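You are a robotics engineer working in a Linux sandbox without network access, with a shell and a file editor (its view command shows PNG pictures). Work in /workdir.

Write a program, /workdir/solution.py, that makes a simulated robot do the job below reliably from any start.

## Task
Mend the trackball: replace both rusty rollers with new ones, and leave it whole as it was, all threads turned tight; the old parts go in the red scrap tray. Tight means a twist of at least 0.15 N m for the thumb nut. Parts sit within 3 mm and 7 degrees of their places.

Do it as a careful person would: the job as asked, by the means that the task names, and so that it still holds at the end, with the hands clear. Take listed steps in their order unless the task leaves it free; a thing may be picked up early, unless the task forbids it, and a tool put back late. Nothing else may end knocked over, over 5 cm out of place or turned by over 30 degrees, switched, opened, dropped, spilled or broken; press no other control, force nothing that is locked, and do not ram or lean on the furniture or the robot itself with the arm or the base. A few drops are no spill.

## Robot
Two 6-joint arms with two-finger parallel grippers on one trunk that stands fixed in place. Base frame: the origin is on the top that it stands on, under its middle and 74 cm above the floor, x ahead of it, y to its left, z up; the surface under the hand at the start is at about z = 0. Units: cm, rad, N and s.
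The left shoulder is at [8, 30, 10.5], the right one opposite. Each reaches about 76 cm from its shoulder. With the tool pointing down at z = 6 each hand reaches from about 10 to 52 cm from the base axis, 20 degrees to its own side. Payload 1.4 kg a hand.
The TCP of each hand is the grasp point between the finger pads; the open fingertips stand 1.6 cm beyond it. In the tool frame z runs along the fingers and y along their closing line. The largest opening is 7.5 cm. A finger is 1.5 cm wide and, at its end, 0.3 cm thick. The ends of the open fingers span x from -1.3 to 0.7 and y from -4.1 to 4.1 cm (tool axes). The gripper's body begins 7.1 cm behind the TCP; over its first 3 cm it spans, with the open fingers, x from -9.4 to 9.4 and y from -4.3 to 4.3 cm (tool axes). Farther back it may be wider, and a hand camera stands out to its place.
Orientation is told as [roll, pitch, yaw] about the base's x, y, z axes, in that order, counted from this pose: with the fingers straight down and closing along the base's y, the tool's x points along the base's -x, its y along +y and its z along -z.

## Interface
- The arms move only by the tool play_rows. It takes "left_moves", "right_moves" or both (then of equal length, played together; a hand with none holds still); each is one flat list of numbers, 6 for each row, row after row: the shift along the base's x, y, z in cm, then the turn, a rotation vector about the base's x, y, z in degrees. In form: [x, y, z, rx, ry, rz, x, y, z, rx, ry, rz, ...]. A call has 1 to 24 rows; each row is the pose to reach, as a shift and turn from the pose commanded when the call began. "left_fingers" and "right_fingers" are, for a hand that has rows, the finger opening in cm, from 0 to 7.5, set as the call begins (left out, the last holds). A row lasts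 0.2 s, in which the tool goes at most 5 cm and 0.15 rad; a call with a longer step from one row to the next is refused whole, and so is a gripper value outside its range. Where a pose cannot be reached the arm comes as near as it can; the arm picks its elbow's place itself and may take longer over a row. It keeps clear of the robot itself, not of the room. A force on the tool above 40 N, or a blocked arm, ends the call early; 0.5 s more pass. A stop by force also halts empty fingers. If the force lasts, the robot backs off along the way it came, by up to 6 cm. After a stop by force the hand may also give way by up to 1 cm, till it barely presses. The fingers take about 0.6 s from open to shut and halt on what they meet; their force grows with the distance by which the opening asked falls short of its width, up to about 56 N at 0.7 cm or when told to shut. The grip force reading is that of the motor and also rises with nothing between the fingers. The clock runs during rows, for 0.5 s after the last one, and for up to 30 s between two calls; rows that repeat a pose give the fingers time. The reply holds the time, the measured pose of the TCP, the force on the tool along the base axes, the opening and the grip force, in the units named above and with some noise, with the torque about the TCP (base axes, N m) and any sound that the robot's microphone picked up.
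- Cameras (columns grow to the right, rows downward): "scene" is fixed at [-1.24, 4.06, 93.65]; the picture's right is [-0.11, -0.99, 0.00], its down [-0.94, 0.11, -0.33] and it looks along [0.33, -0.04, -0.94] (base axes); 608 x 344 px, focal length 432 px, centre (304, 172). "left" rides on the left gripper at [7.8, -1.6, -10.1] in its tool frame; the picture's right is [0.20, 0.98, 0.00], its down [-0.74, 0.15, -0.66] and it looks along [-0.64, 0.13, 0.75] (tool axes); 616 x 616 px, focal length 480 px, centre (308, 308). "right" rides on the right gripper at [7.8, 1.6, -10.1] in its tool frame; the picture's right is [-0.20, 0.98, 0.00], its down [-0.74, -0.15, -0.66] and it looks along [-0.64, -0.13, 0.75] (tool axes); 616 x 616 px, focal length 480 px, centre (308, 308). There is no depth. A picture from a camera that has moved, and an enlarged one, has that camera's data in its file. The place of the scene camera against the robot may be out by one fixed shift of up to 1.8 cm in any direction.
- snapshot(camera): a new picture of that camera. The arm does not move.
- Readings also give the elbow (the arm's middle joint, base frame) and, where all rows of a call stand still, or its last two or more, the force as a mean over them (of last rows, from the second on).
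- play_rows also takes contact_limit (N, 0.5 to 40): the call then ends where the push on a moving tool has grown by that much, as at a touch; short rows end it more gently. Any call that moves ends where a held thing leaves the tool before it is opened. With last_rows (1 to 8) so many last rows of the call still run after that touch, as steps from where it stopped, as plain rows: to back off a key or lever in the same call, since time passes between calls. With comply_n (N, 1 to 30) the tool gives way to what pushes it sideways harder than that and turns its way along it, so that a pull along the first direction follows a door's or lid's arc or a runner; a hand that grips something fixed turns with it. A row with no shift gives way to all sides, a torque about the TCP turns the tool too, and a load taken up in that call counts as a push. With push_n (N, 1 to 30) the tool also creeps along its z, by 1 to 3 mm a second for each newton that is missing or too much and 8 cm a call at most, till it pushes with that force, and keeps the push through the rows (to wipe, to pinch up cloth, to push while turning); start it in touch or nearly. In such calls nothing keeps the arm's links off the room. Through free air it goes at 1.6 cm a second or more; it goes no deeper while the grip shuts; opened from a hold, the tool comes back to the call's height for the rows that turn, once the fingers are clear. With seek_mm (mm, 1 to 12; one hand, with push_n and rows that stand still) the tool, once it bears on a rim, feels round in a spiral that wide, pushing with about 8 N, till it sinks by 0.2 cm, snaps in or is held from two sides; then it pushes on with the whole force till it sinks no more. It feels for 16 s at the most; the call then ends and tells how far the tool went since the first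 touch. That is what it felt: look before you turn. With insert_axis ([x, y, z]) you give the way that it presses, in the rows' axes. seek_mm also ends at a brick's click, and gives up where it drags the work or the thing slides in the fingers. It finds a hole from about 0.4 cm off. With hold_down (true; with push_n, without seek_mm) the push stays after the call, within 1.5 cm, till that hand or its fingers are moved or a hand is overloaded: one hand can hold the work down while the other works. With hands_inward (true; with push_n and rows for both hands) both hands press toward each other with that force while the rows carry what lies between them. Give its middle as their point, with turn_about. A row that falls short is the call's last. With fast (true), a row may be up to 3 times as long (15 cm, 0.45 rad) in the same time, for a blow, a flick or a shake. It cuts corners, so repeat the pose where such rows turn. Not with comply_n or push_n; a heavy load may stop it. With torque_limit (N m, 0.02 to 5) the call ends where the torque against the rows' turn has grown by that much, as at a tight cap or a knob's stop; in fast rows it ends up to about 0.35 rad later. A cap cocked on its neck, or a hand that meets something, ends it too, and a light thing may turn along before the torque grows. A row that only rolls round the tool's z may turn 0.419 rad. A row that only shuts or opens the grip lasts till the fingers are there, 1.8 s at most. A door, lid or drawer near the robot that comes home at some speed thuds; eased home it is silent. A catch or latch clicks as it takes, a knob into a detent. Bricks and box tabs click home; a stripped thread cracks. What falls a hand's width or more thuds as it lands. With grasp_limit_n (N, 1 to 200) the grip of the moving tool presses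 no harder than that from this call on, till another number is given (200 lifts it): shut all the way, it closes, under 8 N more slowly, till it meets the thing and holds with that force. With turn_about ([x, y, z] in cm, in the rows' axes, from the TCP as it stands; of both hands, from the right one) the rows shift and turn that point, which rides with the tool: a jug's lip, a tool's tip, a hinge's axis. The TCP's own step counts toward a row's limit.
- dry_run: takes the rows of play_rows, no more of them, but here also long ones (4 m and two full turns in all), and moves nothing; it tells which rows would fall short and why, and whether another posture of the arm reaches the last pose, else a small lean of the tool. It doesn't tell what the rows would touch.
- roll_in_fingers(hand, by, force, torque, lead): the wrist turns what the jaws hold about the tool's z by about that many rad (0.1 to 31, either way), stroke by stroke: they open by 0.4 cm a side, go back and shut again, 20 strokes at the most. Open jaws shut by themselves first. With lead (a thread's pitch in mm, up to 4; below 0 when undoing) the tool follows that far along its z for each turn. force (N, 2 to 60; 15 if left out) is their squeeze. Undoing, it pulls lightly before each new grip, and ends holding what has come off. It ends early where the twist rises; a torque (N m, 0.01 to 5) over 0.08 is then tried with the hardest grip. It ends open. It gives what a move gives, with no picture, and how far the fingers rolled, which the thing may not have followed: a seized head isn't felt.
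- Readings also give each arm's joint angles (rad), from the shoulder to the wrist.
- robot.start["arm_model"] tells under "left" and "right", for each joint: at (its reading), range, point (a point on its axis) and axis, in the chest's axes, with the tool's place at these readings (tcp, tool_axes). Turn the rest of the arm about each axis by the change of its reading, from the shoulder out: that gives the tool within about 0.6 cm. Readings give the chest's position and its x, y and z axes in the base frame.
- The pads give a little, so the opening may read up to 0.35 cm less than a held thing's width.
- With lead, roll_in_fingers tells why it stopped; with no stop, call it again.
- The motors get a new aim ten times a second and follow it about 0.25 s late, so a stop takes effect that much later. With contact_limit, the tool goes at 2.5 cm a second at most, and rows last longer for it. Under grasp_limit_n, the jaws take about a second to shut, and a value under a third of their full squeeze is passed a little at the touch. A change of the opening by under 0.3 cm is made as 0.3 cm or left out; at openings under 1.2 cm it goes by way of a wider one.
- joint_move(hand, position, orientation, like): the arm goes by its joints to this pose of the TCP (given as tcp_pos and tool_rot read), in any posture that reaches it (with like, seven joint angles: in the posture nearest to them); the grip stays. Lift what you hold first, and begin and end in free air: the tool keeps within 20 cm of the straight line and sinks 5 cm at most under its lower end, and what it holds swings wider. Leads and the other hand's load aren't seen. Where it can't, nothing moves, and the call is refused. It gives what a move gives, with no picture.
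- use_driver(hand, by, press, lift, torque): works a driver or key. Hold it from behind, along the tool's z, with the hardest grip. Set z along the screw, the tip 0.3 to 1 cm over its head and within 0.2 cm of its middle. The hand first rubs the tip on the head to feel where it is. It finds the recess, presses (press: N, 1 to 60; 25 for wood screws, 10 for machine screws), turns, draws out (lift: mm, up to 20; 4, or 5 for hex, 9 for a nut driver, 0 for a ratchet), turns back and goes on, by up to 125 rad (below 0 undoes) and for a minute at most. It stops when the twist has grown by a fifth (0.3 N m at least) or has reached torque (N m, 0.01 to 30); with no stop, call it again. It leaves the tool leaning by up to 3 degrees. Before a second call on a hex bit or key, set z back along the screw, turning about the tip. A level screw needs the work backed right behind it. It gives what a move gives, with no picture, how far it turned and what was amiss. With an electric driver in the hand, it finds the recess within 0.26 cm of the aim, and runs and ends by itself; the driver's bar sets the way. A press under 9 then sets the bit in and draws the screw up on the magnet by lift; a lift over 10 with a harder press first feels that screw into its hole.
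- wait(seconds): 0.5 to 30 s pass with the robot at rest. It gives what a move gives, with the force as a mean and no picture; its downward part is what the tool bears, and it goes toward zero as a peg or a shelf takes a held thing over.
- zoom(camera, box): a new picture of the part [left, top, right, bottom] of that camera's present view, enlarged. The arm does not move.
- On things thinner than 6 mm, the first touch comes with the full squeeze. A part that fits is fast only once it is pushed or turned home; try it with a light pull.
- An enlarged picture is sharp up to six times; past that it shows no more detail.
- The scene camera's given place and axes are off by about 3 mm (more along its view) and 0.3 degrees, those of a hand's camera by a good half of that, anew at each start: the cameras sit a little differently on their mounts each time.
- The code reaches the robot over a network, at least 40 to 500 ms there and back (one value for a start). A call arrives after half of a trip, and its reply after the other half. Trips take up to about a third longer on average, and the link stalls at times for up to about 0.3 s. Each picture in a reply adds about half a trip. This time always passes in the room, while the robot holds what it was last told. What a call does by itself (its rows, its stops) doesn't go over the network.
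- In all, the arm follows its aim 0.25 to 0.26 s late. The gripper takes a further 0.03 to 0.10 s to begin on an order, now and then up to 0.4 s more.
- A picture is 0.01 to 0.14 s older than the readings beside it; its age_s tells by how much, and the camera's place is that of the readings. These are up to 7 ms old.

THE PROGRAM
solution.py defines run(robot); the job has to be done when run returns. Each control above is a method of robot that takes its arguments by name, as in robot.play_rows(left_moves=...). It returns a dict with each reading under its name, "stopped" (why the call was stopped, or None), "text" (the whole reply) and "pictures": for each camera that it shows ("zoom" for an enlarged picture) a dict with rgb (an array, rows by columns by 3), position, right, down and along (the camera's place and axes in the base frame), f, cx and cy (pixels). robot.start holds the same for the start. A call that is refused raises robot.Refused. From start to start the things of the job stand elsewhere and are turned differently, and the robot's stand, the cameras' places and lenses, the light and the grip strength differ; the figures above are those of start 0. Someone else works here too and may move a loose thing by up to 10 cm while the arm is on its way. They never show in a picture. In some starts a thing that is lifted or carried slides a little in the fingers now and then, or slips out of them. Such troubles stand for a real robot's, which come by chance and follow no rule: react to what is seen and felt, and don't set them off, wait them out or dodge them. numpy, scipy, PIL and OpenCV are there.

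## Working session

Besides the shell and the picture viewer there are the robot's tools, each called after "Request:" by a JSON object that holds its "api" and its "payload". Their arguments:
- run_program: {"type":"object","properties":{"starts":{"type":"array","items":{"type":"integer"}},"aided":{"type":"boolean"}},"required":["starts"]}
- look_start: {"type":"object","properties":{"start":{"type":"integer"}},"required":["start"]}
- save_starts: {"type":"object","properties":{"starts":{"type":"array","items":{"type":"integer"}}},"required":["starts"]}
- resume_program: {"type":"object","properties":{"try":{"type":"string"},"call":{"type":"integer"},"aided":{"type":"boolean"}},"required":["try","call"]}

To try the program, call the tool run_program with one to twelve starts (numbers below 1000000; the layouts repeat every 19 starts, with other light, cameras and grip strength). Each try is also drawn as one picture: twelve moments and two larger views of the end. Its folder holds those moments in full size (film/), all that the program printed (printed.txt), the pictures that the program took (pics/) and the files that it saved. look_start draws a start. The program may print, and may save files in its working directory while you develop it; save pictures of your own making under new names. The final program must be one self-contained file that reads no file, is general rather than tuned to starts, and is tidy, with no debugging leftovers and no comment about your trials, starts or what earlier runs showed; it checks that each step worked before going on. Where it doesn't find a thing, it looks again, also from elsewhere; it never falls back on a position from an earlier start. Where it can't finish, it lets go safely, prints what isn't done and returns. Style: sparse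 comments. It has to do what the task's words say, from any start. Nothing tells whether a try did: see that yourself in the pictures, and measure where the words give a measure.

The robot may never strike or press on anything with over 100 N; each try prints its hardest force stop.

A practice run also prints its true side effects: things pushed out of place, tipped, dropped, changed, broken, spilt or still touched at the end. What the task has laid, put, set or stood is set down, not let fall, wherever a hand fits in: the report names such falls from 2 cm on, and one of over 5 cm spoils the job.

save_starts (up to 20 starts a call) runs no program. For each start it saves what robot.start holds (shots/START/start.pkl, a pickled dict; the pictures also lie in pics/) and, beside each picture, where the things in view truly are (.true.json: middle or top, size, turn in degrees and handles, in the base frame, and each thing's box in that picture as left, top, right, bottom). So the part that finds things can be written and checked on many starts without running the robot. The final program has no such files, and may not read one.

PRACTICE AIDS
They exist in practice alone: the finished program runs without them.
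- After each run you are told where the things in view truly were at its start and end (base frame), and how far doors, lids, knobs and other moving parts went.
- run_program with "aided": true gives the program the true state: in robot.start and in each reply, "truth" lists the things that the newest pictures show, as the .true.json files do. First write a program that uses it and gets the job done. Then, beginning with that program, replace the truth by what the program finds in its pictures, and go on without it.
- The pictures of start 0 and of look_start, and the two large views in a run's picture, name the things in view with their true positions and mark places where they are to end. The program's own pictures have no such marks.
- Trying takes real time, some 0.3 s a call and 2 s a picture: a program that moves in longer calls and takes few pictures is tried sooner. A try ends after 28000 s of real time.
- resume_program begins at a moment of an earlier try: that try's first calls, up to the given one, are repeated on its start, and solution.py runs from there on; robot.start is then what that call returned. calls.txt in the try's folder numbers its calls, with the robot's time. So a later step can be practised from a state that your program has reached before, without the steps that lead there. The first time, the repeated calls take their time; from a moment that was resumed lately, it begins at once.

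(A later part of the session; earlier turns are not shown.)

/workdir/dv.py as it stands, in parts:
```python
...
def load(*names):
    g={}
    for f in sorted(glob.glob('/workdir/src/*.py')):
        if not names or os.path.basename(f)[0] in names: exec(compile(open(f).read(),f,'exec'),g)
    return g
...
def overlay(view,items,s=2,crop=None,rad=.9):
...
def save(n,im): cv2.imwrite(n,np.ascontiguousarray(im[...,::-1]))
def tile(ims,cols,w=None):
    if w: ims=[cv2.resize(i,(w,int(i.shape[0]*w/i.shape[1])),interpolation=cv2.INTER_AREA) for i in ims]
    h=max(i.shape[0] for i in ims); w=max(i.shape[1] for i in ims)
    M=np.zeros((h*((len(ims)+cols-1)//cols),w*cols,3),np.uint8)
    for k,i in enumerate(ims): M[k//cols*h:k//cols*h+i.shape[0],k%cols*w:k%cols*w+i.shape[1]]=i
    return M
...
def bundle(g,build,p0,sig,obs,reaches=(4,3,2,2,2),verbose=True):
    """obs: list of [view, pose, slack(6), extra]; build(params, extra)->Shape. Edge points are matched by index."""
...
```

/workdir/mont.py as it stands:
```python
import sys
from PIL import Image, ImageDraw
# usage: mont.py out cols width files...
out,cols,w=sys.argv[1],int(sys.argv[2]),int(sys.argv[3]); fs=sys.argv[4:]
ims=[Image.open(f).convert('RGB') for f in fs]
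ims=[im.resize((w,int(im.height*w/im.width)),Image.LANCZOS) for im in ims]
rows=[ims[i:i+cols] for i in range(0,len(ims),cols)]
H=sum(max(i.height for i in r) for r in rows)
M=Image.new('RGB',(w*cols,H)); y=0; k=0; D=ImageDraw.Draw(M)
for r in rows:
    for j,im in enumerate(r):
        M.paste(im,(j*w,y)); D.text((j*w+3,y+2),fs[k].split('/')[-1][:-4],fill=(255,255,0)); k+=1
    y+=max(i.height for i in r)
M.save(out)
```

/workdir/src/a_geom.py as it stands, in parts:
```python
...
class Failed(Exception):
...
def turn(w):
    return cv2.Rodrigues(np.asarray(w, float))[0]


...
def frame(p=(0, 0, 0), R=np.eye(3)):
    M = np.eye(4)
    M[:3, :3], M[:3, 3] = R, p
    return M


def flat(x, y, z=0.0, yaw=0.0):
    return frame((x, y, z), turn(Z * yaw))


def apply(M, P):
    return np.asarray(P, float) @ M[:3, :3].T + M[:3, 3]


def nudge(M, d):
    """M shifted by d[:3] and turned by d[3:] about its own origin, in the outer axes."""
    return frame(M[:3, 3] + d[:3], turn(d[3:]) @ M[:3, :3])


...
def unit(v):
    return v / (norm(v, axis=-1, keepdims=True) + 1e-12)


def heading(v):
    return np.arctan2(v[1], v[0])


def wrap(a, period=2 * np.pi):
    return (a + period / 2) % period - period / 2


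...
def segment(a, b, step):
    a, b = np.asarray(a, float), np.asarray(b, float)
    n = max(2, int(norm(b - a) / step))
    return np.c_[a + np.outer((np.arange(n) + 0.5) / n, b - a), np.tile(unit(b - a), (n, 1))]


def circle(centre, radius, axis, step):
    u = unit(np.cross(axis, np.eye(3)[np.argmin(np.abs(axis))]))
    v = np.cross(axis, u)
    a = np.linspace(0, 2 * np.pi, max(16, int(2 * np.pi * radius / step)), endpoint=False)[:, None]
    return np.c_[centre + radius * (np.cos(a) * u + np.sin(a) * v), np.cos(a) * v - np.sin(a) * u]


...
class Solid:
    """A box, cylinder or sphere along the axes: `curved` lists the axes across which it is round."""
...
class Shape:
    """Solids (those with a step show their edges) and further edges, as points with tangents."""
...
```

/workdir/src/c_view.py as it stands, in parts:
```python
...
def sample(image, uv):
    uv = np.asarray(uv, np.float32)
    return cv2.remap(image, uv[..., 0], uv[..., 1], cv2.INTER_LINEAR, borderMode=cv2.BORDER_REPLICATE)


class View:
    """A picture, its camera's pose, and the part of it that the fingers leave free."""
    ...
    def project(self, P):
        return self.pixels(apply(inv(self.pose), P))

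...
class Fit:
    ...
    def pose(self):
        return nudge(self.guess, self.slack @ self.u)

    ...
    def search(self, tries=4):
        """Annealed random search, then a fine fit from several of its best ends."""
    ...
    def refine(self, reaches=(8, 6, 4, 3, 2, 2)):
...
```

View /workdir/v/a.png

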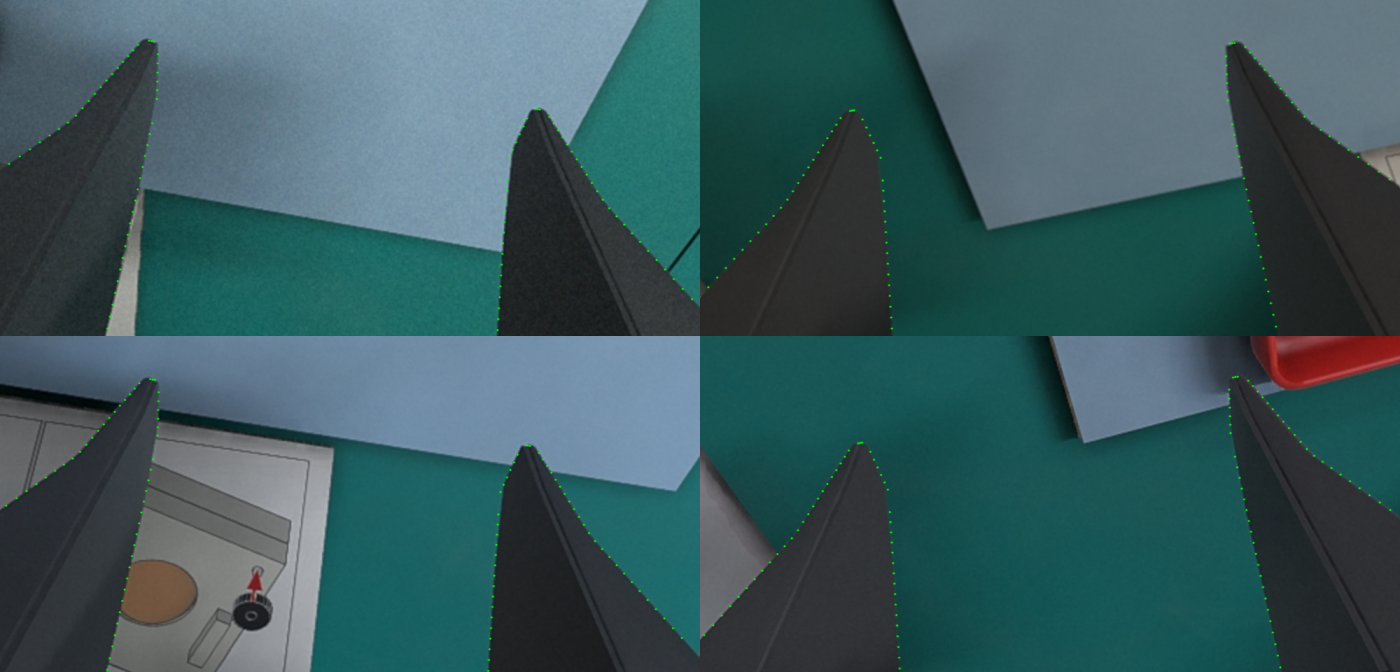

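```bash
cd /workdir; cat > src/b_models.py <<'EOF'


# ---------------------------------------------------------------- the parts, in the trackball's frame

BOARD_Z, RIM_Z, LID_Z = 1.4, 4.0, 6.3
HALF = 6.4
STUDS = np.array([(-5.0, 5.0), (5.0, -5.0)])
NUT_R, NUT_H = 1.2, 1.2
BALL_R, BALL_Z = 2.85, 4.85

NUT = Shape([peg(0, 0, (0, NUT_H), NUT_R, 0.15)])
BALL = Shape([Solid((0, 0, 0), [BALL_R] * 3, (0, 1, 2), 0.25)])


def closed_case(nuts=(0, 1)):
    return Shape([box((-HALF, HALF), (-HALF, HALF), (BOARD_Z, LID_Z), 0.35),
                  Solid((0, 0, BALL_Z), [BALL_R] * 3, (0, 1, 2))]
                 + [peg(*STUDS[k], (LID_Z, LID_Z + NUT_H), NUT_R, 0.25) for k in nuts],
                 [circle((0, 0, LID_Z), 2.7, Z, 0.3)])


def finger_points(width, side):
    """Corners of one finger: along its outer edge on the camera's side, then along its pad's far edge."""
    P = np.array([(0.66, 0.267, 1.38), (0.685, 0.708, -1.21), (0.675, 1.644, -3.42),
                  (-0.89, -0.039, 1.18), (-4.36, 0.134, -2.92), (0.5, -0.039, 1.48), (-0.65, -0.039, 1.48),
                  (0.664, 0.02, 1.48), (0.664, 0.15, 1.48)])
    return (P + (0, width / 2, 0)) * (1, side, 1)


def fingers(width):
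    return Shape([], [segment(P[a], P[b], step) for P in (finger_points(width, s) for s in (-1, 1))
                      for a, b, step in ((0, 1, 0.2), (1, 2, 0.2), (3, 4, 0.2), (5, 6, 0.18), (7, 8, 0.04))])
EOF
cat > src/d_arm.py <<'EOF'


# ---------------------------------------------------------------- arms

JOINTS = [0, 1, 3, 4, 5, 6]
FRICTION = np.array([4.0, 10.0, 6.0, 4.5, 5.0, 4.5]) * 1e-3
PLAY = np.array([2.0, 4.0, 3.0, 3.0, 3.0, 3.0]) * 1e-3


def read_tool(reply, hand):
    return frame(reply[hand + "_tcp_pos"], Rotation.from_euler("xyz", reply[hand + "_tool_rot"]).as_matrix() @ DOWN)


def lever(r):
    """Turns a shift and turn about one point into those about a point r from it."""
    A = np.eye(6)
    A[:3, 3:] = np.cross(np.eye(3), r).T
    return A


def root(covariance):
    value, axes = np.linalg.eigh(covariance)
    return axes * np.sqrt(np.maximum(value, 1e-12))


def pointing(yaw, lean=0.0, towards=0.0):
    """Fingers down with the camera facing along yaw, then their tips leant towards a heading."""
    return turn(lean * np.array([np.sin(towards), -np.cos(towards), 0])) @ turn(Z * yaw) @ DOWN


class Arm:
    """One arm, commanded in the trackball's frame. A filter learns from pictures how its readings err."""

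    def __init__(self, robot, hand):
        self.robot, self.hand, self.reply = robot, hand, robot.start
        model, chest = robot.start["arm_model"][hand], robot.start
        body = frame(chest["chest position"], np.array(chest["chest axes"]).T)
        self.zero, self.range = np.array(model["at"])[JOINTS], np.array(model["range"])[JOINTS]
        self.points = apply(body, model["point"])[JOINTS]
        self.axes = unit(np.array(model["axis"])[JOINTS] @ body[:3, :3].T)
        self.home = body @ frame(model["tcp"], Rotation.from_matrix(np.array(model["tool_axes"]).T).as_matrix())
        self.q = self.invert(read_tool(robot.start, hand), self.zero, self.read)
        self.aim, self.way = self.q.copy(), np.zeros(6)
        self.lag = np.array([-FRICTION, FRICTION])
        self.stated_mount = inv(read_tool(robot.start, hand)) @ View(robot.start["pictures"][hand]).pose
        self.mount, self.base = self.stated_mount, np.eye(4)
        # errors: lasting joint offsets, passing ones, the stand's place, the camera's mount
        self.error = np.zeros(24)
        self.doubt = np.diag(np.r_[0.025, 0.025, 0.03, 0.04, 0.05, 0.05, PLAY,
                                   1.0, 1.0, 0.2, 0.003, 0.003, 0.01, [0.06] * 3, [0.003] * 3] ** 2)

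    @property
    def width(self):
        return self.reply[self.hand + "_width"]

    @property
    def shoulder(self):
        return apply(nudge(self.base, self.error[12:18]), self.points[0])

    def read(self, q):
        """The tool's pose as the motors tell it, and its Jacobian."""
        M, axes, points = np.eye(4), [], []
        for axis, point, angle in zip(self.axes, self.points, q - self.zero):
            axes.append(M[:3, :3] @ axis), points.append(apply(M, point))
            R = turn(axis * angle)
            M = M @ frame(point - R @ point, R)
        M = M @ self.home
        return M, np.vstack([np.cross(axes, M[:3, 3] - points).T, np.transpose(axes)])

    def true(self, q):
        M, J = self.read(q + self.error[:6] + self.error[6:12])
        B = nudge(self.base, self.error[12:18])
        return B @ M, np.vstack([B[:3, :3] @ J[:3], B[:3, :3] @ J[3:]])

    @property
    def tool(self):
        return self.true(self.q)[0]

    @property
    def lens(self):
        return nudge(self.mount, self.error[18:])

    @staticmethod
    def invert(goal, q, model):
        weight = np.array([1, 1, 1, 20, 20, 20])
        for _ in range(30):
            M, J = model(q)
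            e, J = gap(goal, M) * weight, J * weight[:, None]
            if norm(e) < 2e-3:
                return q
            step = np.linalg.solve(J.T @ J + 0.3 * np.eye(6), J.T @ e)
            q = q + step * min(1, 0.4 / np.abs(step).max())
        return None

    def solve(self, goal, margin=0.025):
        """Joint angles that bring the tool to the goal, or None."""
        B = inv(nudge(self.base, self.error[12:18])) @ goal
        out = heading(B[:3, 3] - self.points[0])
        q = self.zero.copy()
        q[0] += out * self.axes[0, 2]
        q[5] += wrap(heading(B[:3, 1]) - np.pi / 2 - out) * self.axes[5, 2]
        q = self.invert(goal, q, self.true)
        if q is not None and np.all((q > self.range[:, 0] + margin) & (q < self.range[:, 1] - margin)):
            return q

    def outward(self, point):
        return heading(np.asarray(point[:2]) - self.shoulder[:2])

    def upright(self, point, yaw, least=0, most=40, margin=0.04):
        """The tool's pose at a point, leant outward no more than the wrist needs, or None."""
        for lean in range(least, most + 1, 2):
            M = frame(point, pointing(yaw, rad(lean), self.outward(point)))
            if self.solve(M, margin) is not None:
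                return M

    def note(self, reply):
        self.reply = reply
        self.moved_to(self.invert(read_tool(reply, self.hand), self.aim, self.read))
        return reply

    def moved_to(self, q):
        keep = np.ones(24)
        keep[6:12] = np.exp(-norm((q - self.q) * (1, 1, 1, 1, 1, 0.3)) / 0.25)
        self.error *= keep
        self.doubt *= np.outer(keep, keep)
        self.doubt[6:12, 6:12] += np.diag(PLAY ** 2 * (1 - keep[6:12] ** 2))
        self.q = q

    def send(self, aims, opening=None, **options):
        """Plays joint aims as rows, split where a step is too long."""
        poses, last = [], self.aim
        for aim in aims:
            d = gap(self.read(aim)[0], self.read(last)[0])
            n = int(max(norm(d[:3]) / 4.5, norm(d[3:]) / 0.14)) + 1
            poses += [last + (aim - last) * (k + 1) / n for k in range(n)]
            last = aim
        if opening is not None:
            options[self.hand + "_fingers"] = float(np.clip(opening, 0, 7.5))
        for k in range(0, len(poses), 24):
            origin = self.read(self.aim)[0]
            rows = np.array([gap(self.read(q)[0], origin) for q in poses[k:k + 24]])
            rows[:, 3:] = np.degrees(rows[:, 3:])
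            reply = self.robot.play_rows(**{self.hand + "_moves": rows.ravel().tolist()}, **options)
            self.aim = poses[k:k + 24][-1]
            self.note(reply)
            if reply["stopped"] or "out of reach" in reply["text"]:
                self.aim = self.q.copy()
                return False
        return True

    def follow(self, path, learn=True, **options):
        """Leads the joints along a path, with each aim ahead by what friction takes."""
        steps = np.diff([self.q] + list(path), axis=0)
        aims, way = [], np.zeros(6)
        for q, step in zip(path, steps):
            way = np.where(np.abs(step) > 3e-4, np.sign(step), way)
            aims.append(q + np.where(way > 0, self.lag[1], np.where(way < 0, self.lag[0], self.lag.mean(0))))
        done = self.send(aims, **options)
        if done and learn:
            for j in np.flatnonzero(np.abs(steps.sum(0)) > 0.015):
                side = int(way[j] > 0)
                self.lag[side, j] += 0.3 * np.clip(self.aim[j] - self.q[j] - self.lag[side, j], -0.006, 0.006)
        self.way = np.where(way != 0, way, self.way)
        return done

    def line(self, goal, step=2.0):
        start = self.tool
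        d = gap(goal, start)
        n = int(max(norm(d[:3]) / step, norm(d[3:]) / 0.13)) + 1
        path = [self.q]
        for k in range(n):
            path.append(self.invert(nudge(start, d * (k + 1) / n), path[-1], self.true))
            if path[-1] is None:
                raise Failed("a place is out of the arm's reach")
        return [np.clip(q, self.range[:, 0] + 0.012, self.range[:, 1] - 0.012) for q in path[1:]]

    def slide(self, goal, step=2.0, **options):
        return self.follow(self.line(goal, step), **options)

    def swing(self, goal, step=3.5, **options):
        q = self.solve(goal, 0.012)
        if q is None:
            raise Failed("a place is out of the arm's reach")
        d = gap(goal, self.tool)
        n = int(max(norm(d[:3]) / step, np.abs(q - self.q).max() / 0.12)) + 1
        return self.follow([self.q + (q - self.q) * (k + 1) / n for k in range(n)], **options)

    def settle(self, goal, within=0.04, tries=5):
        """Trims the tool's place, mostly with the wrist, whose friction leaves the finest steps."""
        push = np.zeros(6)
        for _ in range(tries):
            M, J = self.true(self.q)
            e = gap(goal, M)
            if norm(e[:3] * (1, 1, 0.3)) < within and norm(e[3:]) < 0.02:
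                break
            weight = np.array([1, 1, 0.3, 2, 2, 2])
            free = np.ones(6, bool)
            for _ in range(2):
                step = np.zeros(6)
                step[free] = np.linalg.lstsq(J[:, free] * weight[:, None], e * weight, rcond=None)[0]
                free &= np.abs(step) > (0.003, 0.005, 0.004, 0, 0, 0.005)
            way = np.sign(step) * (np.abs(step) > 8e-4)
            push = np.where(way == np.sign(push), push + 0.7 * step, 1e-6 * way)
            aim = self.q + step + push + np.where(way > 0, self.lag[1], np.where(way < 0, self.lag[0], self.lag.mean(0)))
            self.send([np.clip(aim, self.range[:, 0] + 0.004, self.range[:, 1] - 0.004)])
        return gap(goal, self.tool)

    def grip(self, opening, force=200):
        self.send([self.aim] * 2, opening, grasp_limit_n=force)
        return self.width

    def look(self):
        view = View(self.robot.snapshot(camera=self.hand)["pictures"][self.hand])
        self.moved_to(self.invert(view.pose @ inv(self.stated_mount), self.q, self.read))
        view.pose = self.lens
        view.free[int(0.78 * view.size[1]):] = 0
        for side in (-1, 1):
            P = finger_points(self.width, side)
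            heel = np.array([(0.7, 2.3, -5), (0.7, 0, -5), (-5.5, 0, -5), (0.7, 2.3, -7), (0.7, 0, -7), (-5.5, 0, -7)])
            heel = (heel + (0, self.width / 2, 0)) * (1, side, 1)
            for part in (P[[0, 1, 3, 4, 5, 6, 7, 8]], np.vstack([P[[1, 2, 4, 7]], heel])):
                hull = cv2.convexHull(np.rint(view.project(part)).astype(np.int32))
                cv2.fillConvexPoly(view.free, hull, 0)
                cv2.polylines(view.free, [hull], True, 0, 7)
        view.pose = self.tool @ self.lens
        return view

    def find_mount(self, picture):
        """Measures where the camera sits, from the open fingers in its picture."""
        view = View(picture)
        view.pose = self.stated_mount
        fit = Fit([view], fingers(self.width), np.eye(4), np.r_[[0.2] * 3, [0.002] * 3]).search()
        self.mount = inv(fit.pose) @ self.stated_mount
        return fit.quality

    def sensitivity(self):
        """How the scene seems to shift and turn about its origin with each of the errors."""
        M, J = self.true(self.q)
        eye = (M @ self.lens)[:3, 3]
        J = lever(-M[:3, 3]) @ J
        return -np.c_[J, J, lever(-self.base[:3, 3]), lever(-eye) @ np.kron(np.eye(2), M[:3, :3])]

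    def sight(self, view, shape, least=0.3):
        """Fits a fixed shape in the view and corrects the arm and the view by it. None if it isn't seen."""
        H = self.sensitivity()
        expected = H @ self.doubt @ H.T
        loose = expected + np.diag(np.r_[[0.05] * 3, [0.002] * 3] ** 2)
        fit = Fit([view], shape, np.eye(4), root(loose))
        if norm(loose[:3, :3]) < 0.3 ** 2:
            fit.refine()
        if fit.__dict__.get("quality", 0) < least + 0.15:
            fit = Fit([view], shape, np.eye(4), root(2 * loose)).search()
        if fit.quality < least or fit.count < 40:
            return None
        prior = inv(fit.slack @ fit.slack.T)
        learnt = inv(fit.covariance) - prior
        noise = inv(learnt + 1e-3 * prior)
        seen = noise @ inv(fit.covariance) @ gap(fit.pose, np.eye(4))
        gain = self.doubt @ H.T @ inv(expected + noise)
        self.error += gain @ seen
        self.doubt = (np.eye(24) - gain @ H) @ self.doubt
        view.pose = self.tool @ self.lens
        return fit
EOF
cat > build.sh <<'EOF'
#!/bin/bash
cd /workdir; cat src/*.py > job.py
EOF
chmod +x build.sh; ./build.sh
cat > harness.py <<'EOF'
import pickle, numpy as np, cv2, os, sys, time, zlib
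import job, dv
np.set_printoptions(precision=2,suppress=True,linewidth=170)
class Rec:
    """Wraps the robot: counts calls, keeps replies."""
    def __init__(s,robot,n=0):
        s.r=robot; s.start=robot.start; s.Refused=robot.Refused; s.n=n; s.log=[]
    def __getattr__(s,name):
        f=getattr(s.r,name)
        def call(**kw):
            s.n+=1
            r=f(**kw)
            s.log.append((s.n,name,kw,{k:v for k,v in r.items() if k!='pictures'}))
            ex=[l for l in r['text'].split('\n') if not l.startswith(('left_','right_','chest','time')) and 'allow a turn' not in l]
            if name not in('snapshot','zoom') and (ex or r['stopped']): print('   #%d'%s.n,name,r['stopped'],' | '.join(ex)[:400])
            return r
        return call
    def __reduce__(s): return (int,())
REC=[None]
def keep(tag,**things):
    for t in things.values():
        for v in (t if isinstance(t,(list,tuple)) else [t]):
            if isinstance(v,job.View): v.maps={}
    def strip(v):
        if isinstance(v,job.View):
            return dict(view=1,png=cv2.imencode('.png',v.rgb)[1],f=v.f,middle=v.middle,pose=v.pose.copy(),free=cv2.imencode('.png',v.free)[1],screens=v.screens)
        if isinstance(v,(list,tuple)): return [strip(x) for x in v]
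        return v
    pickle.dump({k:strip(v) for k,v in things.items()},open('k%04d_%s.pkl'%(REC[0].n,tag),'wb'))
def unstrip(v):
    if isinstance(v,dict) and v.get('view') is 1:
        P=v['pose']; w=job.View(dict(rgb=cv2.imdecode(v['png'],-1),f=v['f'],cx=v['middle'][0]+.5,cy=v['middle'][1]+.5,position=P[:3,3],right=P[:3,0],down=P[:3,1],along=P[:3,2]))
        w.free=cv2.imdecode(v['free'],-1); w.screens=v['screens']; return w
    if isinstance(v,list): return [unstrip(x) for x in v]
    return v
def fetch(path): return {k:unstrip(v) for k,v in pickle.load(open(path,'rb')).items()}
def checkpoint(name,state):
    pickle.dump((REC[0].n,state),open('cp_%s.pkl'%name,'wb')); print('CHECKPOINT',name,'call',REC[0].n)
def restore(path,robot):
    n,state=pickle.load(open(path,'rb')); REC[0]=Rec(robot,n); return state
EOF
sed -i "s/v.get('view') is 1/'png' in v/" harness.py
cat > solution.py <<'EOF'
import sys; sys.path.insert(0,'/workdir')
from harness import *
from job import *
def run(robot):
    R=REC[0]=Rec(robot)
    arms={h:Arm(R,h) for h in HANDS}
    for h,a in arms.items():
        a.base=flat(-36.3,2.4); print('mount',a.find_mount(robot.start['pictures'][h]),gap(a.mount,a.stated_mount))
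    def see(a,S):
        v=a.look(); t0=a.tool; f=a.sight(v,S); keep('see',view=v,q=a.q,way=a.way,hand=a.hand,tool=a.tool)
        print('sight',f and (round(f.quality,2),f.count),'moved',gap(a.tool,t0)*np.r_[1,1,1,57,57,57]); return v
    for h,k in (('left',0),('right',1)):
        a=arms[h]; S=closed_case((0,1) if k==0 else (1,))
        o=a.outward((0,0)); u=np.array([np.cos(o),np.sin(o),0])
        a.swing(a.upright(-14*u+Z*16,o,10))
        for back,z,yaw in ((5,16,0),(3,14,.8),(3,14,-.8)):
            a.swing(a.upright(-back*u+Z*z,o+yaw,6)); see(a,S)
        p=np.r_[STUDS[k],10.0]; yaw=a.outward(p)
        G=a.upright(p,yaw); print('lean',np.degrees(np.arccos(-G[2,2])))
        a.swing(G,opening=4.0); print('err',gap(G,a.tool)); see(a,S)
        print('settle',a.settle(G),R.n); see(a,S)
        G=a.upright(np.r_[STUDS[k],8.05],yaw); print('lean',np.degrees(np.arccos(-G[2,2])))
        a.slide(G,.7); print('err',gap(G,a.tool)); print('settle',a.settle(G),R.n); see(a,S)
        checkpoint('nut%d'%k,arms)
        for i in range(4):
            r=R.roll_in_fingers(hand=h,by=-12.5,force=15,lead=-1.0); a.note(r); a.aim=a.q.copy()
            print(r['time'],gap(a.tool,G),a.q,a.width,r[h+'_wrist_force'],r[h+'_ft_torque']); see(a,S)
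            if a.width<2.6: break
        a.grip(0,20); print('width',a.width)
        a.slide(a.upright(np.r_[STUDS[k],10.5],yaw),.7); see(a,closed_case((1,) if k==0 else ()))
        p=np.array([-11,(1-2*k)*14,11.]); a.swing(a.upright(p,a.outward(p)))
        p[2]=1.4+1.75; a.slide(a.upright(p,a.outward(p))); a.grip(4); keep('put',view=a.look())
        p[2]=14; a.slide(a.upright(p,a.outward(p)))
        p=np.array([-6,(1-2*k)*28,15.]); a.swing(a.upright(p,a.outward(p)),opening=7.5)
    checkpoint('nutsoff',arms)
    pickle.dump(R.log,open('log.pkl','wb'))
EOF
```

```text
(no output)
```

Request:
{"api": "run_program", "payload": {"starts": [11]}}

```text
start 11: the program ran to its end; ended at 159 s after 55 calls; force stops 0; side effects: none; picture: runs/005_start11/film.png
truly, at the start (base frame, cm): new roller middle [30.8, 9.2, 2.4], turned 80.0 degrees; new roller middle [20.1, -15.6, 1.8], turned 132.0 degrees; ball middle [36.3, -2.4, 4.9], turned -90.0 degrees; trackball cover middle [36.3, -2.4, 5.7], turned -90.0 degrees; thumb nut middle [31.3, 2.6, 6.9], turned -90.0 degrees; thumb nut middle [41.3, -7.4, 6.9], turned -90.0 degrees; red scrap tray top [44.8, -25.4, 1.8], turned 90.0 degrees; scrap tray middle [44.8, -25.4, 2.7], turned -90.0 degrees; monitor plug middle [35.1, 45.3, 0.6], turned -90.0 degrees; monitor plug middle [35.1, 49.5, 0.6], turned -90.0 degrees; patch lead middle [25.5, 47.5, 0.3]; phono plug middle [34.8, 52.3, 0.6], turned -90.0 degrees; trackball base middle [36.3, -2.4, 4.2], turned -90.0 degrees; phono plug middle [34.8, 56.5, 0.6], turned -90.0 degrees; trackball project board middle [36.3, -2.4, 1.6], turned -90.0 degrees; patch lead middle [25.5, 54.4, 0.3]
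truly, at the end (base frame, cm): new roller middle [30.7, 9.2, 2.5], turned 79.0 degrees; new roller middle [19.9, -15.6, 1.8], turned 129.0 degrees; ball middle [36.1, -2.5, 4.9], turned -88.0 degrees; trackball cover middle [36.0, -2.5, 5.7], turned -91.0 degrees; thumb nut middle [31.1, 2.6, 6.9], turned -110.0 degrees; thumb nut middle [40.9, -7.6, 6.9], turned -79.0 degrees; red scrap tray top [44.4, -25.5, 1.8], turned 90.0 degrees; scrap tray middle [44.4, -25.5, 2.7], turned -90.0 degrees; monitor plug middle [35.1, 45.3, 0.6], turned -90.0 degrees; patch lead middle [25.5, 47.5, 0.3]; phono plug middle [34.8, 52.3, 0.6], turned -90.0 degrees; trackball base middle [36.0, -2.5, 4.2], turned -91.0 degrees; trackball project board middle [36.0, -2.5, 1.6], turned -90.0 degrees; patch lead middle [25.5, 54.4, 0.3]; phono plug middle [34.8, 56.5, 0.6], turned -90.0 degrees; trackball leaflet middle [62.4, 0.1, 13.3], turned -90.0 degrees
 (np.float64(0.64), 284) moved [ 0.04  0.05 -0.02  0.08  0.06  0.19]
lean 0.0
err [-0.04  0.09  0.1  -0.01 -0.01  0.  ]
sight (np.float64(0.56), 341) moved [-0.07 -0.08  0.01 -0.03  0.1  -0.2 ]
settle [ 0.03 -0.02 -0.   -0.   -0.    0.  ] 11
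sight (np.float64(0.59), 316) moved [-0.02  0.    0.02 -0.01  0.02  0.01]
lean 0.0
err [0.08 0.1  0.05 0.   0.   0.  ]
settle [ 0.01 -0.03  0.   -0.   -0.   -0.  ] 14
sight (np.float64(0.58), 245) moved [ 0.05 -0.09  0.01 -0.14 -0.06 -0.03]
CHECKPOINT nut0 call 15
   #16 roll_in_fingers the arm has no room for the strokes fingers rolled: -1.815 | strokes: 6 | stopped: the arm has no room for the strokes
64.5 [-0.02  0.05  0.01  0.02  0.    2.11] [0.69 0.3  1.66 1.17 1.5  2.05] 2.23 [2.3, -1.0, 0.6] [0.04, -0.01, -0.02]
sight (np.float64(0.63), 95) moved [ 0.1   0.05  0.13 -0.06 -0.2   0.1 ]
width 2.21
sight (np.float64(0.39), 218) moved [ 0.04  0.06 -0.24  0.25  0.22  0.19]
   #21 play_rows stopped in row 5 (left hand): the held thing left the tool; the commanded pose is now the measured one stopped in row 5 (left hand): the held thing left the tool; the commanded pose is now the measured one
sight (np.float64(0.71), 301) moved [-0.13  0.01 -0.02 -0.5   0.05 -2.8 ]
sight (np.float64(0.68), 233) moved [ 0.1  -0.21 -0.02 -0.24  0.05 -0.34]
sight (np.float64(0.67), 230) moved [ 0.02  0.05 -0.02 -0.05 -0.12  0.05]
lean 1.9999999999999472
err [0.11 0.   0.03 0.   0.   0.  ]
sight (np.float64(0.66), 162) moved [-0.03  0.12  0.04  0.06  0.07 -0.  ]
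settle [-0.02  0.03 -0.01  0.    0.    0.  ] 38
sight (np.float64(0.67), 158) moved [ 0.04 -0.12 -0.03 -0.06  0.01 -0.1 ]
lean 0.0
err [ 0.09 -0.08 -0.05 -0.    0.   -0.  ]
settle [-0.    0.02 -0.07  0.    0.01 -0.  ] 43
sight (np.float64(0.64), 153) moved [ 0.02 -0.09 -0.01 -0.01  0.02 -0.05]
CHECKPOINT nut1 call 44
   #45 roll_in_fingers the arm has no room for the strokes fingers rolled: -2.025 | strokes: 6 | stopped: the arm has no room for the strokes
144.2 [-0.15  0.14 -0.08 -0.02  0.02  2.11] [ 0.68  0.51  1.37  1.27  1.58 -2.05] 2.31 [3.7, 3.5, 2.1] [-0.02, 0.05, -0.03]
sight (np.float64(0.64), 214) moved [ 0.08 -0.05  0.01 -0.04 -0.28 -0.1 ]
width 2.29
sight (np.float64(0.55), 107) moved [-0.01  0.07 -0.28 -0.15  0.22  0.01]
   #50 play_rows stopped in row 8 (right hand): the held thing left the tool; the commanded pose is now the measured one stopped in row 8 (right hand): the held thing left the tool; the commanded pose is now the measured one
CHECKPOINT nutsoff call 55
```

```bash
cd /workdir; head -12 runs/005_start11/printed.txt; python3 - <<'EOF'
import pickle
L=pickle.load(open('runs/005_start11/log.pkl','rb'))
for n,name,kw,r in L:
    if 14<=n<=21 and name!='snapshot': print(n,name,{k:v for k,v in kw.items() if 'moves' not in k},'\n  ',[l for l in r['text'].split('\n') if not l.startswith(('right','chest'))])
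EOF
```

```text
mount 0.8136900013740209 [ 0.08  0.   -0.05  0.    0.   -0.  ]
mount 0.7050261530780504 [-0.49 -0.24  0.38 -0.    0.    0.  ]
sight (np.float64(0.66), 367) moved [ 0.54  0.42 -0.05  4.25 -1.68 -3.78]
sight (np.float64(0.68), 245) moved [ 0.01 -0.1   0.02 -0.06 -0.17 -0.16]
sight (np.float64(0.64), 284) moved [ 0.04  0.05 -0.02  0.08  0.06  0.19]
lean 0.0
err [-0.04  0.09  0.1  -0.01 -0.01  0.  ]
sight (np.float64(0.56), 341) moved [-0.07 -0.08  0.01 -0.03  0.1  -0.2 ]
settle [ 0.03 -0.02 -0.   -0.   -0.    0.  ] 11
sight (np.float64(0.59), 316) moved [-0.02  0.    0.02 -0.01  0.02  0.01]
lean 0.0
err [0.08 0.1  0.05 0.   0.   0.  ]
14 play_rows {} 
   ['time: 17.2', 'left_tcp_pos: [30.79, 2.23, 8.06]', 'left_tool_rot: [-0.065, -0.026, -0.749]', 'left_wrist_force: [-5.0, 5.0, -3.1]', 'left_ft_torque: [-0.07, 0.0, -0.03]', 'left_width: 4.0', 'left_gripper_force: 0.0', 'left_joint angles: [0.806, 0.543, 0.0, 1.306, 1.264, 1.508, 0.059]', 'left_elbow: [16.8, 18.7, 33.1]', "left joints allow a turn about the tool's z of: [2.094, -2.094]"]
16 roll_in_fingers {'hand': 'left', 'by': -12.5, 'force': 15, 'lead': -1.0} 
   ['time: 64.5', 'left_tcp_pos: [31.32, 2.39, 8.48]', 'left_tool_rot: [0.017, 0.068, 1.358]', 'left_wrist_force: [2.3, -1.0, 0.6]', 'left_ft_torque: [0.04, -0.01, -0.02]', 'left_width: 2.23', 'left_gripper_force: 12.7', 'left_joint angles: [0.695, 0.297, 0.0, 1.656, 1.171, 1.501, 2.051]', 'left_elbow: [13.5, 23.81, 35.7]', 'fingers rolled: -1.815', 'strokes: 6', 'stopped: the arm has no room for the strokes']
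18 play_rows {'grasp_limit_n': 20, 'left_fingers': 0.0} 
   ['time: 65.9', 'left_tcp_pos: [31.31, 2.37, 8.48]', 'left_tool_rot: [0.017, 0.068, 1.358]', 'left_wrist_force: [3.0, -1.1, 0.6]', 'left_mean force: [2.17, -1.88, 0.86]', 'left_ft_torque: [0.01, -0.15, 0.03]', 'left_width: 2.21', 'left_gripper_force: 24.5', 'left_joint angles: [0.695, 0.297, 0.0, 1.656, 1.171, 1.503, 2.053]', 'left_elbow: [13.5, 23.81, 35.7]', "left joints allow a turn about the tool's z of: [4.189, 0.0]"]
19 play_rows {} 
   ['time: 70.0', 'left_tcp_pos: [30.92, 1.99, 8.9]', 'left_tool_rot: [-0.068, 0.001, -0.691]', 'left_wrist_force: [-2.3, 3.5, -6.8]', 'left_ft_torque: [-0.07, -0.12, 0.54]', 'left_width: 2.2', 'left_gripper_force: 23.4', 'left_joint angles: [0.801, 0.581, 0.0, 1.22, 1.337, 1.503, 0.11]', 'left_elbow: [17.51, 18.2, 32.6]', "left joints allow a turn about the tool's z of: [2.094, -2.094]"]
21 play_rows {} 
   ['time: 72.8', 'left_tcp_pos: [24.61, 10.66, 11.52]', 'left_tool_rot: [-0.077, -0.047, -0.677]', 'left_wrist_force: [-1.0, 0.7, 0.3]', 'left_ft_torque: [-0.08, 0.02, -0.02]', 'left_width: 0.21', 'left_gripper_force: 0.0', 'left_joint angles: [0.747, 0.105, 0.0, 1.749, 1.236, 1.497, 0.072]', 'left_elbow: [9.5, 26.8, 36.81]', "left joints allow a turn about the tool's z of: [2.269, -2.094]", 'stopped in row 5 (left hand): the held thing left the tool; the commanded pose is now the measured one']
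```

View /workdir/runs/005_start11/film.png

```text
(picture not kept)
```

```bash
cd /workdir; cat > exp.py <<'EOF'
from harness import *
from job import *
def pitched(yaw,pitch): return pointing(yaw,pitch,yaw)
def plan_stroke(a,p):
    o=a.outward(p); best=None
    for pitch in range(0,22,3):
        ys=o+np.arange(-14,15)*.13
        ok=[all(a.solve(frame(np.add(p,(0,0,dz)),pitched(y,rad(pitch))),.04) is not None for dz in (0.8,)) for y in ys]
        i=j=14
        if not ok[14]: continue
        while i>0 and ok[i-1]: i-=1
        while j<28 and ok[j+1]: j+=1
        sc=ys[j]-ys[i]-.06*pitch
        if best is None or sc>best[0]: best=(sc,rad(pitch),ys[i],ys[j])
    return best[1:]
def arc(a,p,pitch,y0,y1,rise=0,step=.13,**k):
    n=int(abs(y1-y0)/step)+1; path=[a.q]
    for i in range(1,n+1):
        path.append(a.invert(frame(np.add(p,(0,0,rise*i/n)),pitched(y0+(y1-y0)*i/n,pitch)),path[-1],a.true))
    return a.follow(path[1:],learn=False,**k)
def see(a,S,tag='see'):
    v=a.look(); t0=a.tool; f=a.sight(v,S); keep(tag,view=v,q=a.q,way=a.way,hand=a.hand,tool=a.tool)
    print('sight',f and ('%.2f'%f.quality,f.count),'moved',gap(a.tool,t0)*np.r_[1,1,1,57,57,57]); return v
def ft(a): return 'F %s T %s w %s g %s'%(a.reply[a.hand+'_wrist_force'],a.reply[a.hand+'_ft_torque'],a.width,a.reply[a.hand+'_gripper_force'])
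EOF
cat > solution.py <<'EOF'
import sys; sys.path.insert(0,'/workdir')
from exp import *
def run(robot):
    arms=restore('/workdir/runs/005_start11/cp_nut0.pkl',robot); R=REC[0]
    for a in arms.values(): a.robot=R
    a=arms['left']; k=0; p=np.r_[STUDS[k],8.05]; S=closed_case((1,)); t=time.time()
    pitch,y0,y1=plan_stroke(a,p); print(pitch,y0,y1)
    z=0
    for i in range(9):
        y=heading(a.tool[:3,1])-np.pi/2; y=y0+wrap(y-y0-1.8)+1.8
        a.grip(3.6); arc(a,p+Z*z,pitch,y,y0)
        G=frame(p+Z*z,pitched(y0,pitch)); print(i,'back err',gap(G,a.tool))
        v=see(a,S); f=Fit([v],NUT,flat(*STUDS[k],LID_Z+z),np.array([.03,.03,.2,.01,.01,.001])).search(); z=f.pose[2,3]-LID_Z
        print('  nut',gap(f.pose,flat(*STUDS[k],LID_Z)),f.quality)
        G=frame(p+Z*z,pitched(y0,pitch)); a.settle(G,.06)
        a.grip(0,200 if i==0 else 20); print('  grip',gap(G,a.tool),ft(a))
        if i==0:
            for j in range(3): arc(a,p+Z*z,pitch,y0+j*.05,y0+j*.05+.05); print('   ',ft(a))
        arc(a,p+Z*z,pitch,y0+.15*(i==0),y1,.06); print('  turned',gap(frame(p+Z*z,pitched(y1,pitch)),a.tool),ft(a),a.reply['time'],time.time()-t)
    checkpoint('unscrewed',arms)
EOF
```

```text
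(no output)
```

Request:
{"api": "resume_program", "payload": {"try": "005_start11", "call": 15}}

```text
start 11: the program ran to its end; ended at 199 s after 96 calls; force stops 0; side effects: track nut0 is still touched; picture: runs/006_start11/film.png
truly, at the start (base frame, cm): new roller middle [30.8, 9.2, 2.4], turned 80.0 degrees; new roller middle [20.1, -15.6, 1.8], turned 132.0 degrees; ball middle [36.3, -2.4, 4.9], turned -90.0 degrees; trackball cover middle [36.3, -2.4, 5.7], turned -90.0 degrees; thumb nut middle [31.3, 2.6, 6.9], turned -90.0 degrees; thumb nut middle [41.3, -7.4, 6.9], turned -90.0 degrees; red scrap tray top [44.8, -25.4, 1.8], turned 90.0 degrees; scrap tray middle [44.8, -25.4, 2.7], turned -90.0 degrees; monitor plug middle [35.1, 45.3, 0.6], turned -90.0 degrees; monitor plug middle [35.1, 49.5, 0.6], turned -90.0 degrees; patch lead middle [25.5, 47.5, 0.3]; phono plug middle [34.8, 52.3, 0.6], turned -90.0 degrees; trackball base middle [36.3, -2.4, 4.2], turned -90.0 degrees; phono plug middle [34.8, 56.5, 0.6], turned -90.0 degrees; trackball project board middle [36.3, -2.4, 1.6], turned -90.0 degrees; patch lead middle [25.5, 54.4, 0.3]
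truly, at the end (base frame, cm): new roller middle [30.8, 9.2, 2.4], turned 80.0 degrees; new roller middle [20.1, -15.6, 1.8], turned 132.0 degrees; ball middle [36.3, -2.4, 4.9], turned -90.0 degrees; trackball cover middle [36.3, -2.4, 5.7], turned -90.0 degrees; thumb nut middle [31.3, 2.6, 7.4], turned -26.0 degrees; thumb nut middle [41.3, -7.4, 6.9], turned -90.0 degrees; red scrap tray top [44.8, -25.4, 1.8], turned 90.0 degrees; trackball base middle [36.3, -2.4, 4.2], turned -90.0 degrees; trackball project board middle [36.3, -2.4, 1.6], turned -90.0 degrees; scrap tray middle [44.8, -25.4, 2.7], turned -90.0 degrees; trackball leaflet middle [62.4, 0.1, 13.3], turned -90.0 degrees; monitor plug middle [35.1, 45.3, 0.6], turned -90.0 degrees
2] T [0.1, -0.1, -0.06] w 2.22 g 16.0 75.7 136.70351123809814
3 back err [-0.12  0.06  0.01  0.01 -0.   -0.01]
sight ('0.55', 117) moved [-0.01  0.04 -0.    0.09 -0.01 -0.03]
  nut [ 0.01 -0.01  0.17 -0.    0.    0.  ] 0.5139107488392798
  grip [ 0.09 -0.06  0.09 -0.   -0.01 -0.  ] F [-0.1, 0.5, 0.5] T [0.06, -0.05, 0.01] w 2.34 g 16.6
  turned [ 0.   -0.06  0.07 -0.01 -0.    0.  ] F [6.4, -4.5, 2.2] T [0.1, 0.1, -0.11] w 2.34 g 16.5 93.7 167.89447379112244
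4 back err [-0.02 -0.01  0.06  0.    0.   -0.01]
sight ('0.56', 115) moved [ 0.03  0.08 -0.01  0.12 -0.02  0.07]
  nut [ 0.    0.    0.22 -0.    0.    0.  ] 0.5036947248655205
  grip [ 0.04 -0.09  0.1   0.   -0.01 -0.  ] F [1.4, -1.5, 0.3] T [0.03, 0.02, 0.01] w 2.32 g 16.8
  turned [ 0.04 -0.    0.11 -0.01  0.    0.01] F [0.4, -0.1, 0.5] T [-0.05, -0.16, -0.07] w 2.3 g 17.2 115.6 198.90316796302795
5 back err [-0.03 -0.08  0.02  0.   -0.   -0.01]
sight ('0.55', 117) moved [ 0.03  0.02  0.02  0.02 -0.04  0.03]
  nut [-0.01  0.01  0.26 -0.    0.   -0.  ] 0.47816036769853976
  grip [ 0.04 -0.05  0.04 -0.    0.    0.  ] F [-0.5, -0.1, 0.1] T [0.06, 0.04, 0.0] w 2.27 g 16.4
  turned [ 0.11  0.07  0.03 -0.   -0.    0.01] F [5.4, -4.6, 2.0] T [0.12, 0.04, -0.1] w 2.24 g 16.5 137.1 230.39503169059753
6 back err [-0.16  0.03  0.08  0.   -0.   -0.  ]
sight ('0.54', 117) moved [-0.    0.    0.    0.02 -0.   -0.03]
  nut [ 0.01 -0.01  0.34 -0.    0.   -0.  ] 0.48309244555541064
  grip [ 0.04 -0.02  0.13 -0.   -0.   -0.  ] F [1.5, -1.1, 1.5] T [0.03, 0.02, 0.01] w 2.35 g 16.9
  turned [-0.   -0.05  0.11 -0.    0.    0.01] F [7.1, -4.9, 2.1] T [0.15, 0.15, -0.1] w 2.35 g 16.8 158.9 260.07502841949463
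7 back err [ 0.   -0.1  -0.03  0.    0.   -0.01]
sight ('0.56', 118) moved [ 0.01  0.02 -0.01  0.06 -0.01 -0.01]
  nut [ 0.  -0.   0.4 -0.   0.  -0. ] 0.49828969436881654
  grip [-0.07 -0.09  0.   -0.01  0.01  0.  ] F [2.6, -2.3, 1.3] T [0.03, 0.07, 0.02] w 2.28 g 16.5
  turned [ 0.1   0.08  0.02 -0.   -0.    0.01] F [4.6, -3.4, 2.3] T [-0.04, -0.18, -0.06] w 2.22 g 17.5 178.7 290.73880767822266
8 back err [-0.06 -0.01 -0.01  0.    0.   -0.  ]
sight ('0.55', 119) moved [-0.02 -0.03 -0.01 -0.01  0.03 -0.06]
  nut [ 0.    0.    0.44 -0.    0.    0.  ] 0.4743744218232103
  grip [-0.05 -0.05  0.05 -0.01  0.01  0.  ] F [0.1, 0.4, -1.0] T [0.03, 0.02, 0.01] w 2.34 g 16.4
  turned [ 0.07  0.03  0.04  0.   -0.    0.  ] F [1.0, -1.3, -0.4] T [0.03, -0.08, -0.09] w 2.34 g 16.5 199.0 319.267484664917
CHECKPOINT unscrewed call 111
```

```bash
cd /workdir; head -20 runs/006_start11/printed.txt; cat runs/006_start11/calls.txt | sed -n 14,30p;  P=runs/006_start11/pics; python3 mont.py v/a.png 3 500 $(ls $P/*_left.png | tail -9 | sed -n '1p;5p;9p')
```

```text
0.0 -2.640932941260484 0.9990670587395161
0 back err [-0.11 -0.07 -0.01  0.   -0.   -0.01]
sight ('0.57', 116) moved [-0.02  0.13  0.03  0.21 -0.06 -0.03]
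  nut [ 0.01 -0.01 -0.    0.    0.    0.  ] 0.5429002459606792
  grip [-0.02 -0.05 -0.03  0.    0.   -0.  ] F [2.5, -1.2, 2.2] T [0.23, 0.14, -0.02] w 2.22 g 57.4
    F [-1.9, 5.2, -0.7] T [-0.2, -0.16, -0.17] w 2.22 g 57.0
    F [-3.7, 5.7, 0.0] T [0.02, -0.1, -0.17] w 2.22 g 57.2
    F [-1.2, 4.2, 0.1] T [0.3, 0.42, -0.14] w 2.22 g 56.5
  turned [ 0.12  0.11 -0.03 -0.   -0.01  0.02] F [4.3, -2.9, 1.0] T [-0.1, -0.31, -0.09] w 2.18 g 57.3 37.2 52.10531711578369
1 back err [ 0.   -0.07 -0.08 -0.    0.   -0.01]
sight ('0.55', 116) moved [-0.    0.07  0.    0.12 -0.01  0.  ]
  nut [ 0.01 -0.01  0.05 -0.    0.   -0.  ] 0.5317023277327559
  grip [ 0.   -0.05  0.01 -0.    0.   -0.  ] F [1.5, -1.8, 1.6] T [0.09, 0.18, -0.02] w 2.35 g 16.3
  turned [ 0.11  0.11  0.01  0.   -0.01  0.01] F [2.8, -1.9, 0.8] T [-0.09, -0.23, -0.07] w 2.35 g 16.7 56.2 94.46541094779968
2 back err [-0.31 -0.13 -0.   -0.    0.01 -0.01]
sight ('0.56', 119) moved [ 0.04  0.05  0.02  0.05 -0.07  0.05]
  nut [ 0.01 -0.    0.11 -0.    0.    0.  ] 0.5198439995697619
  grip [-0.01 -0.05  0.1  -0.    0.   -0.  ] F [0.0, 0.0, -0.4] T [0.01, -0.03, 0.0] w 2.29 g 16.2
  turned [ 0.16  0.09  0.1  -0.    0.    0.01] F [-0.8, 0.1, -0.2] T [0.1, -0.1, -0.06] w 2.22 g 16.0 75.7 136.70351123809814
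3 back err [-0.12  0.06  0.01  0.01 -0.   -0.01]
14 17.2 s play_rows
15 17.3 s snapshot
16 18.5 s play_rows
17 22.2 s play_rows
18 22.3 s snapshot
19 23.7 s play_rows
20 24.5 s play_rows
21 25.3 s play_rows
22 26.1 s play_rows
23 26.9 s play_rows
24 28.1 s play_rows
25 29.0 s play_rows
26 29.8 s play_rows
27 30.6 s play_rows
28 36.0 s play_rows
29 37.2 s play_rows
30 38.4 s play_rows
```

View /workdir/v/a.png

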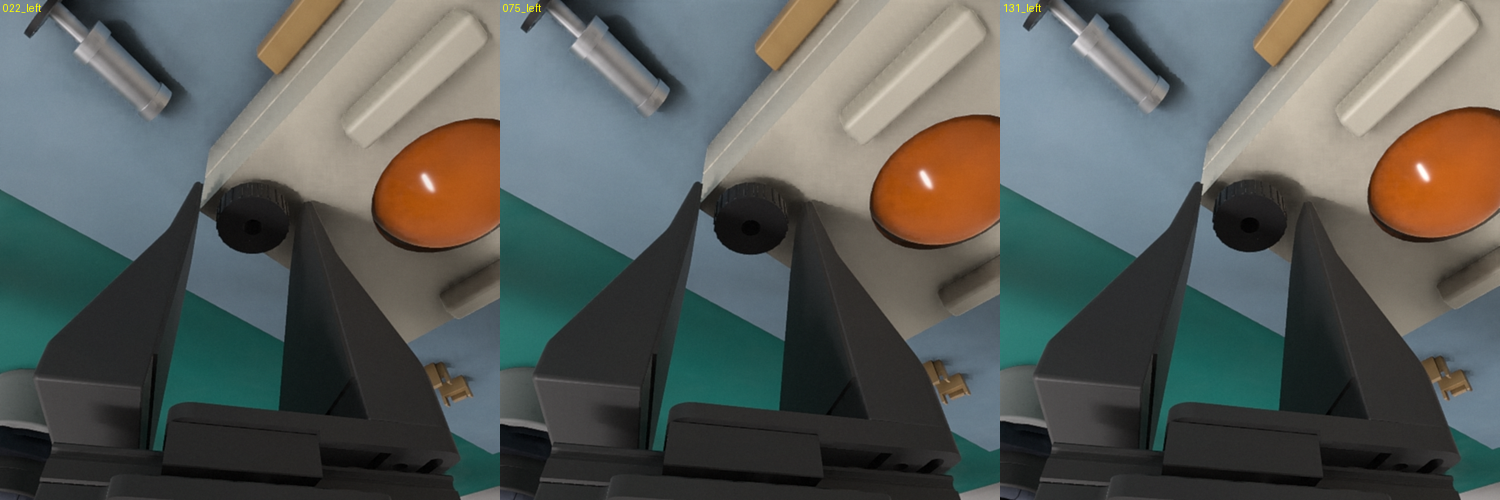

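```bash
cd /workdir; cat > t5.py <<'EOF'
from dv import *
import job; g=vars(job); from job import *
L=pickle.load(open('runs/003_start11/log.pkl','rb'))
pics=[r['pictures'][kw['camera']] for n,kw,r,c in L if n=='snapshot']; del pics[7]
out=pickle.load(open('v/t1.pkl','rb'))
obs=[]
for p,o in zip(pics,out):
    v=View(p); v.free[300:]=0; obs.append([v,o[3],np.r_[[.3]*3,[.02]*3],None])
def ortho(v,M,z,s=40,r=8):
    gx,gy=np.meshgrid(np.arange(r,-r,-1/s),np.arange(r,-r,-1/s),indexing='ij')
    return sample(v.rgb,v.project(apply(M,np.stack([gx,gy,0*gx+z],-1))))
def build(p,_):
    bars=[box((s*p['bx0'],s*p['bx1']),(s*p['by0'],s*p['by1']),(6.3,p['bz']),.25) for s in (-1,1)]
    return Shape([box((-6.4,6.4),(-6.4,6.4),(p['z0'],6.3),.35),Solid((0,0,p['ballz']),[BALL_R]*3,(0,1,2),.3)]+bars+[peg(s*p['sx'],-s*p['sx'],(6.3,p['nz']),p['nr'],.25) for s in (-1,1)],[circle((0,0,6.3),p['hole'],Z,.3)])
ims=[ortho(o[0],o[1],7.4) for o in obs]
m=np.median(np.array(ims),0).astype(np.uint8)
for k in range(0,640,40): m[k,::4]=(255,0,0); m[::4,k]=(255,0,0)
p=dict(bx0=.2,bx1=3.8,by0=4.0,by1=4.9,bz=7.4,z0=1.4,ballz=4.85,sx=5,nz=7.5,nr=1.2,hole=2.7)
for it in range(2): p,U=bundle(g,build,p,.2,obs,(8,6,4,3,2,2))
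save('v/a.png',tile([m]+[overlay(o[0],[(build(p,0),o[1])],1.5,(100,0,520,420)) for o in (obs[2],obs[8])],3))
EOF
python3 t5.py
```

```text
quality 0.581 bx0=0.185(0.017), bx1=3.779(0.022), by0=4.056(0.006), by1=4.970(0.008), bz=7.542(0.012), z0=1.511(0.035), ballz=4.918(0.010), sx=4.995(0.003), nz=7.460(0.008), nr=1.235(0.003), hole=2.751(0.003)
quality 0.590 bx0=0.147(0.017), bx1=3.698(0.018), by0=4.100(0.006), by1=5.054(0.007), bz=7.469(0.010), z0=1.521(0.035), ballz=4.918(0.010), sx=4.995(0.003), nz=7.454(0.009), nr=1.239(0.003), hole=2.751(0.003)
```

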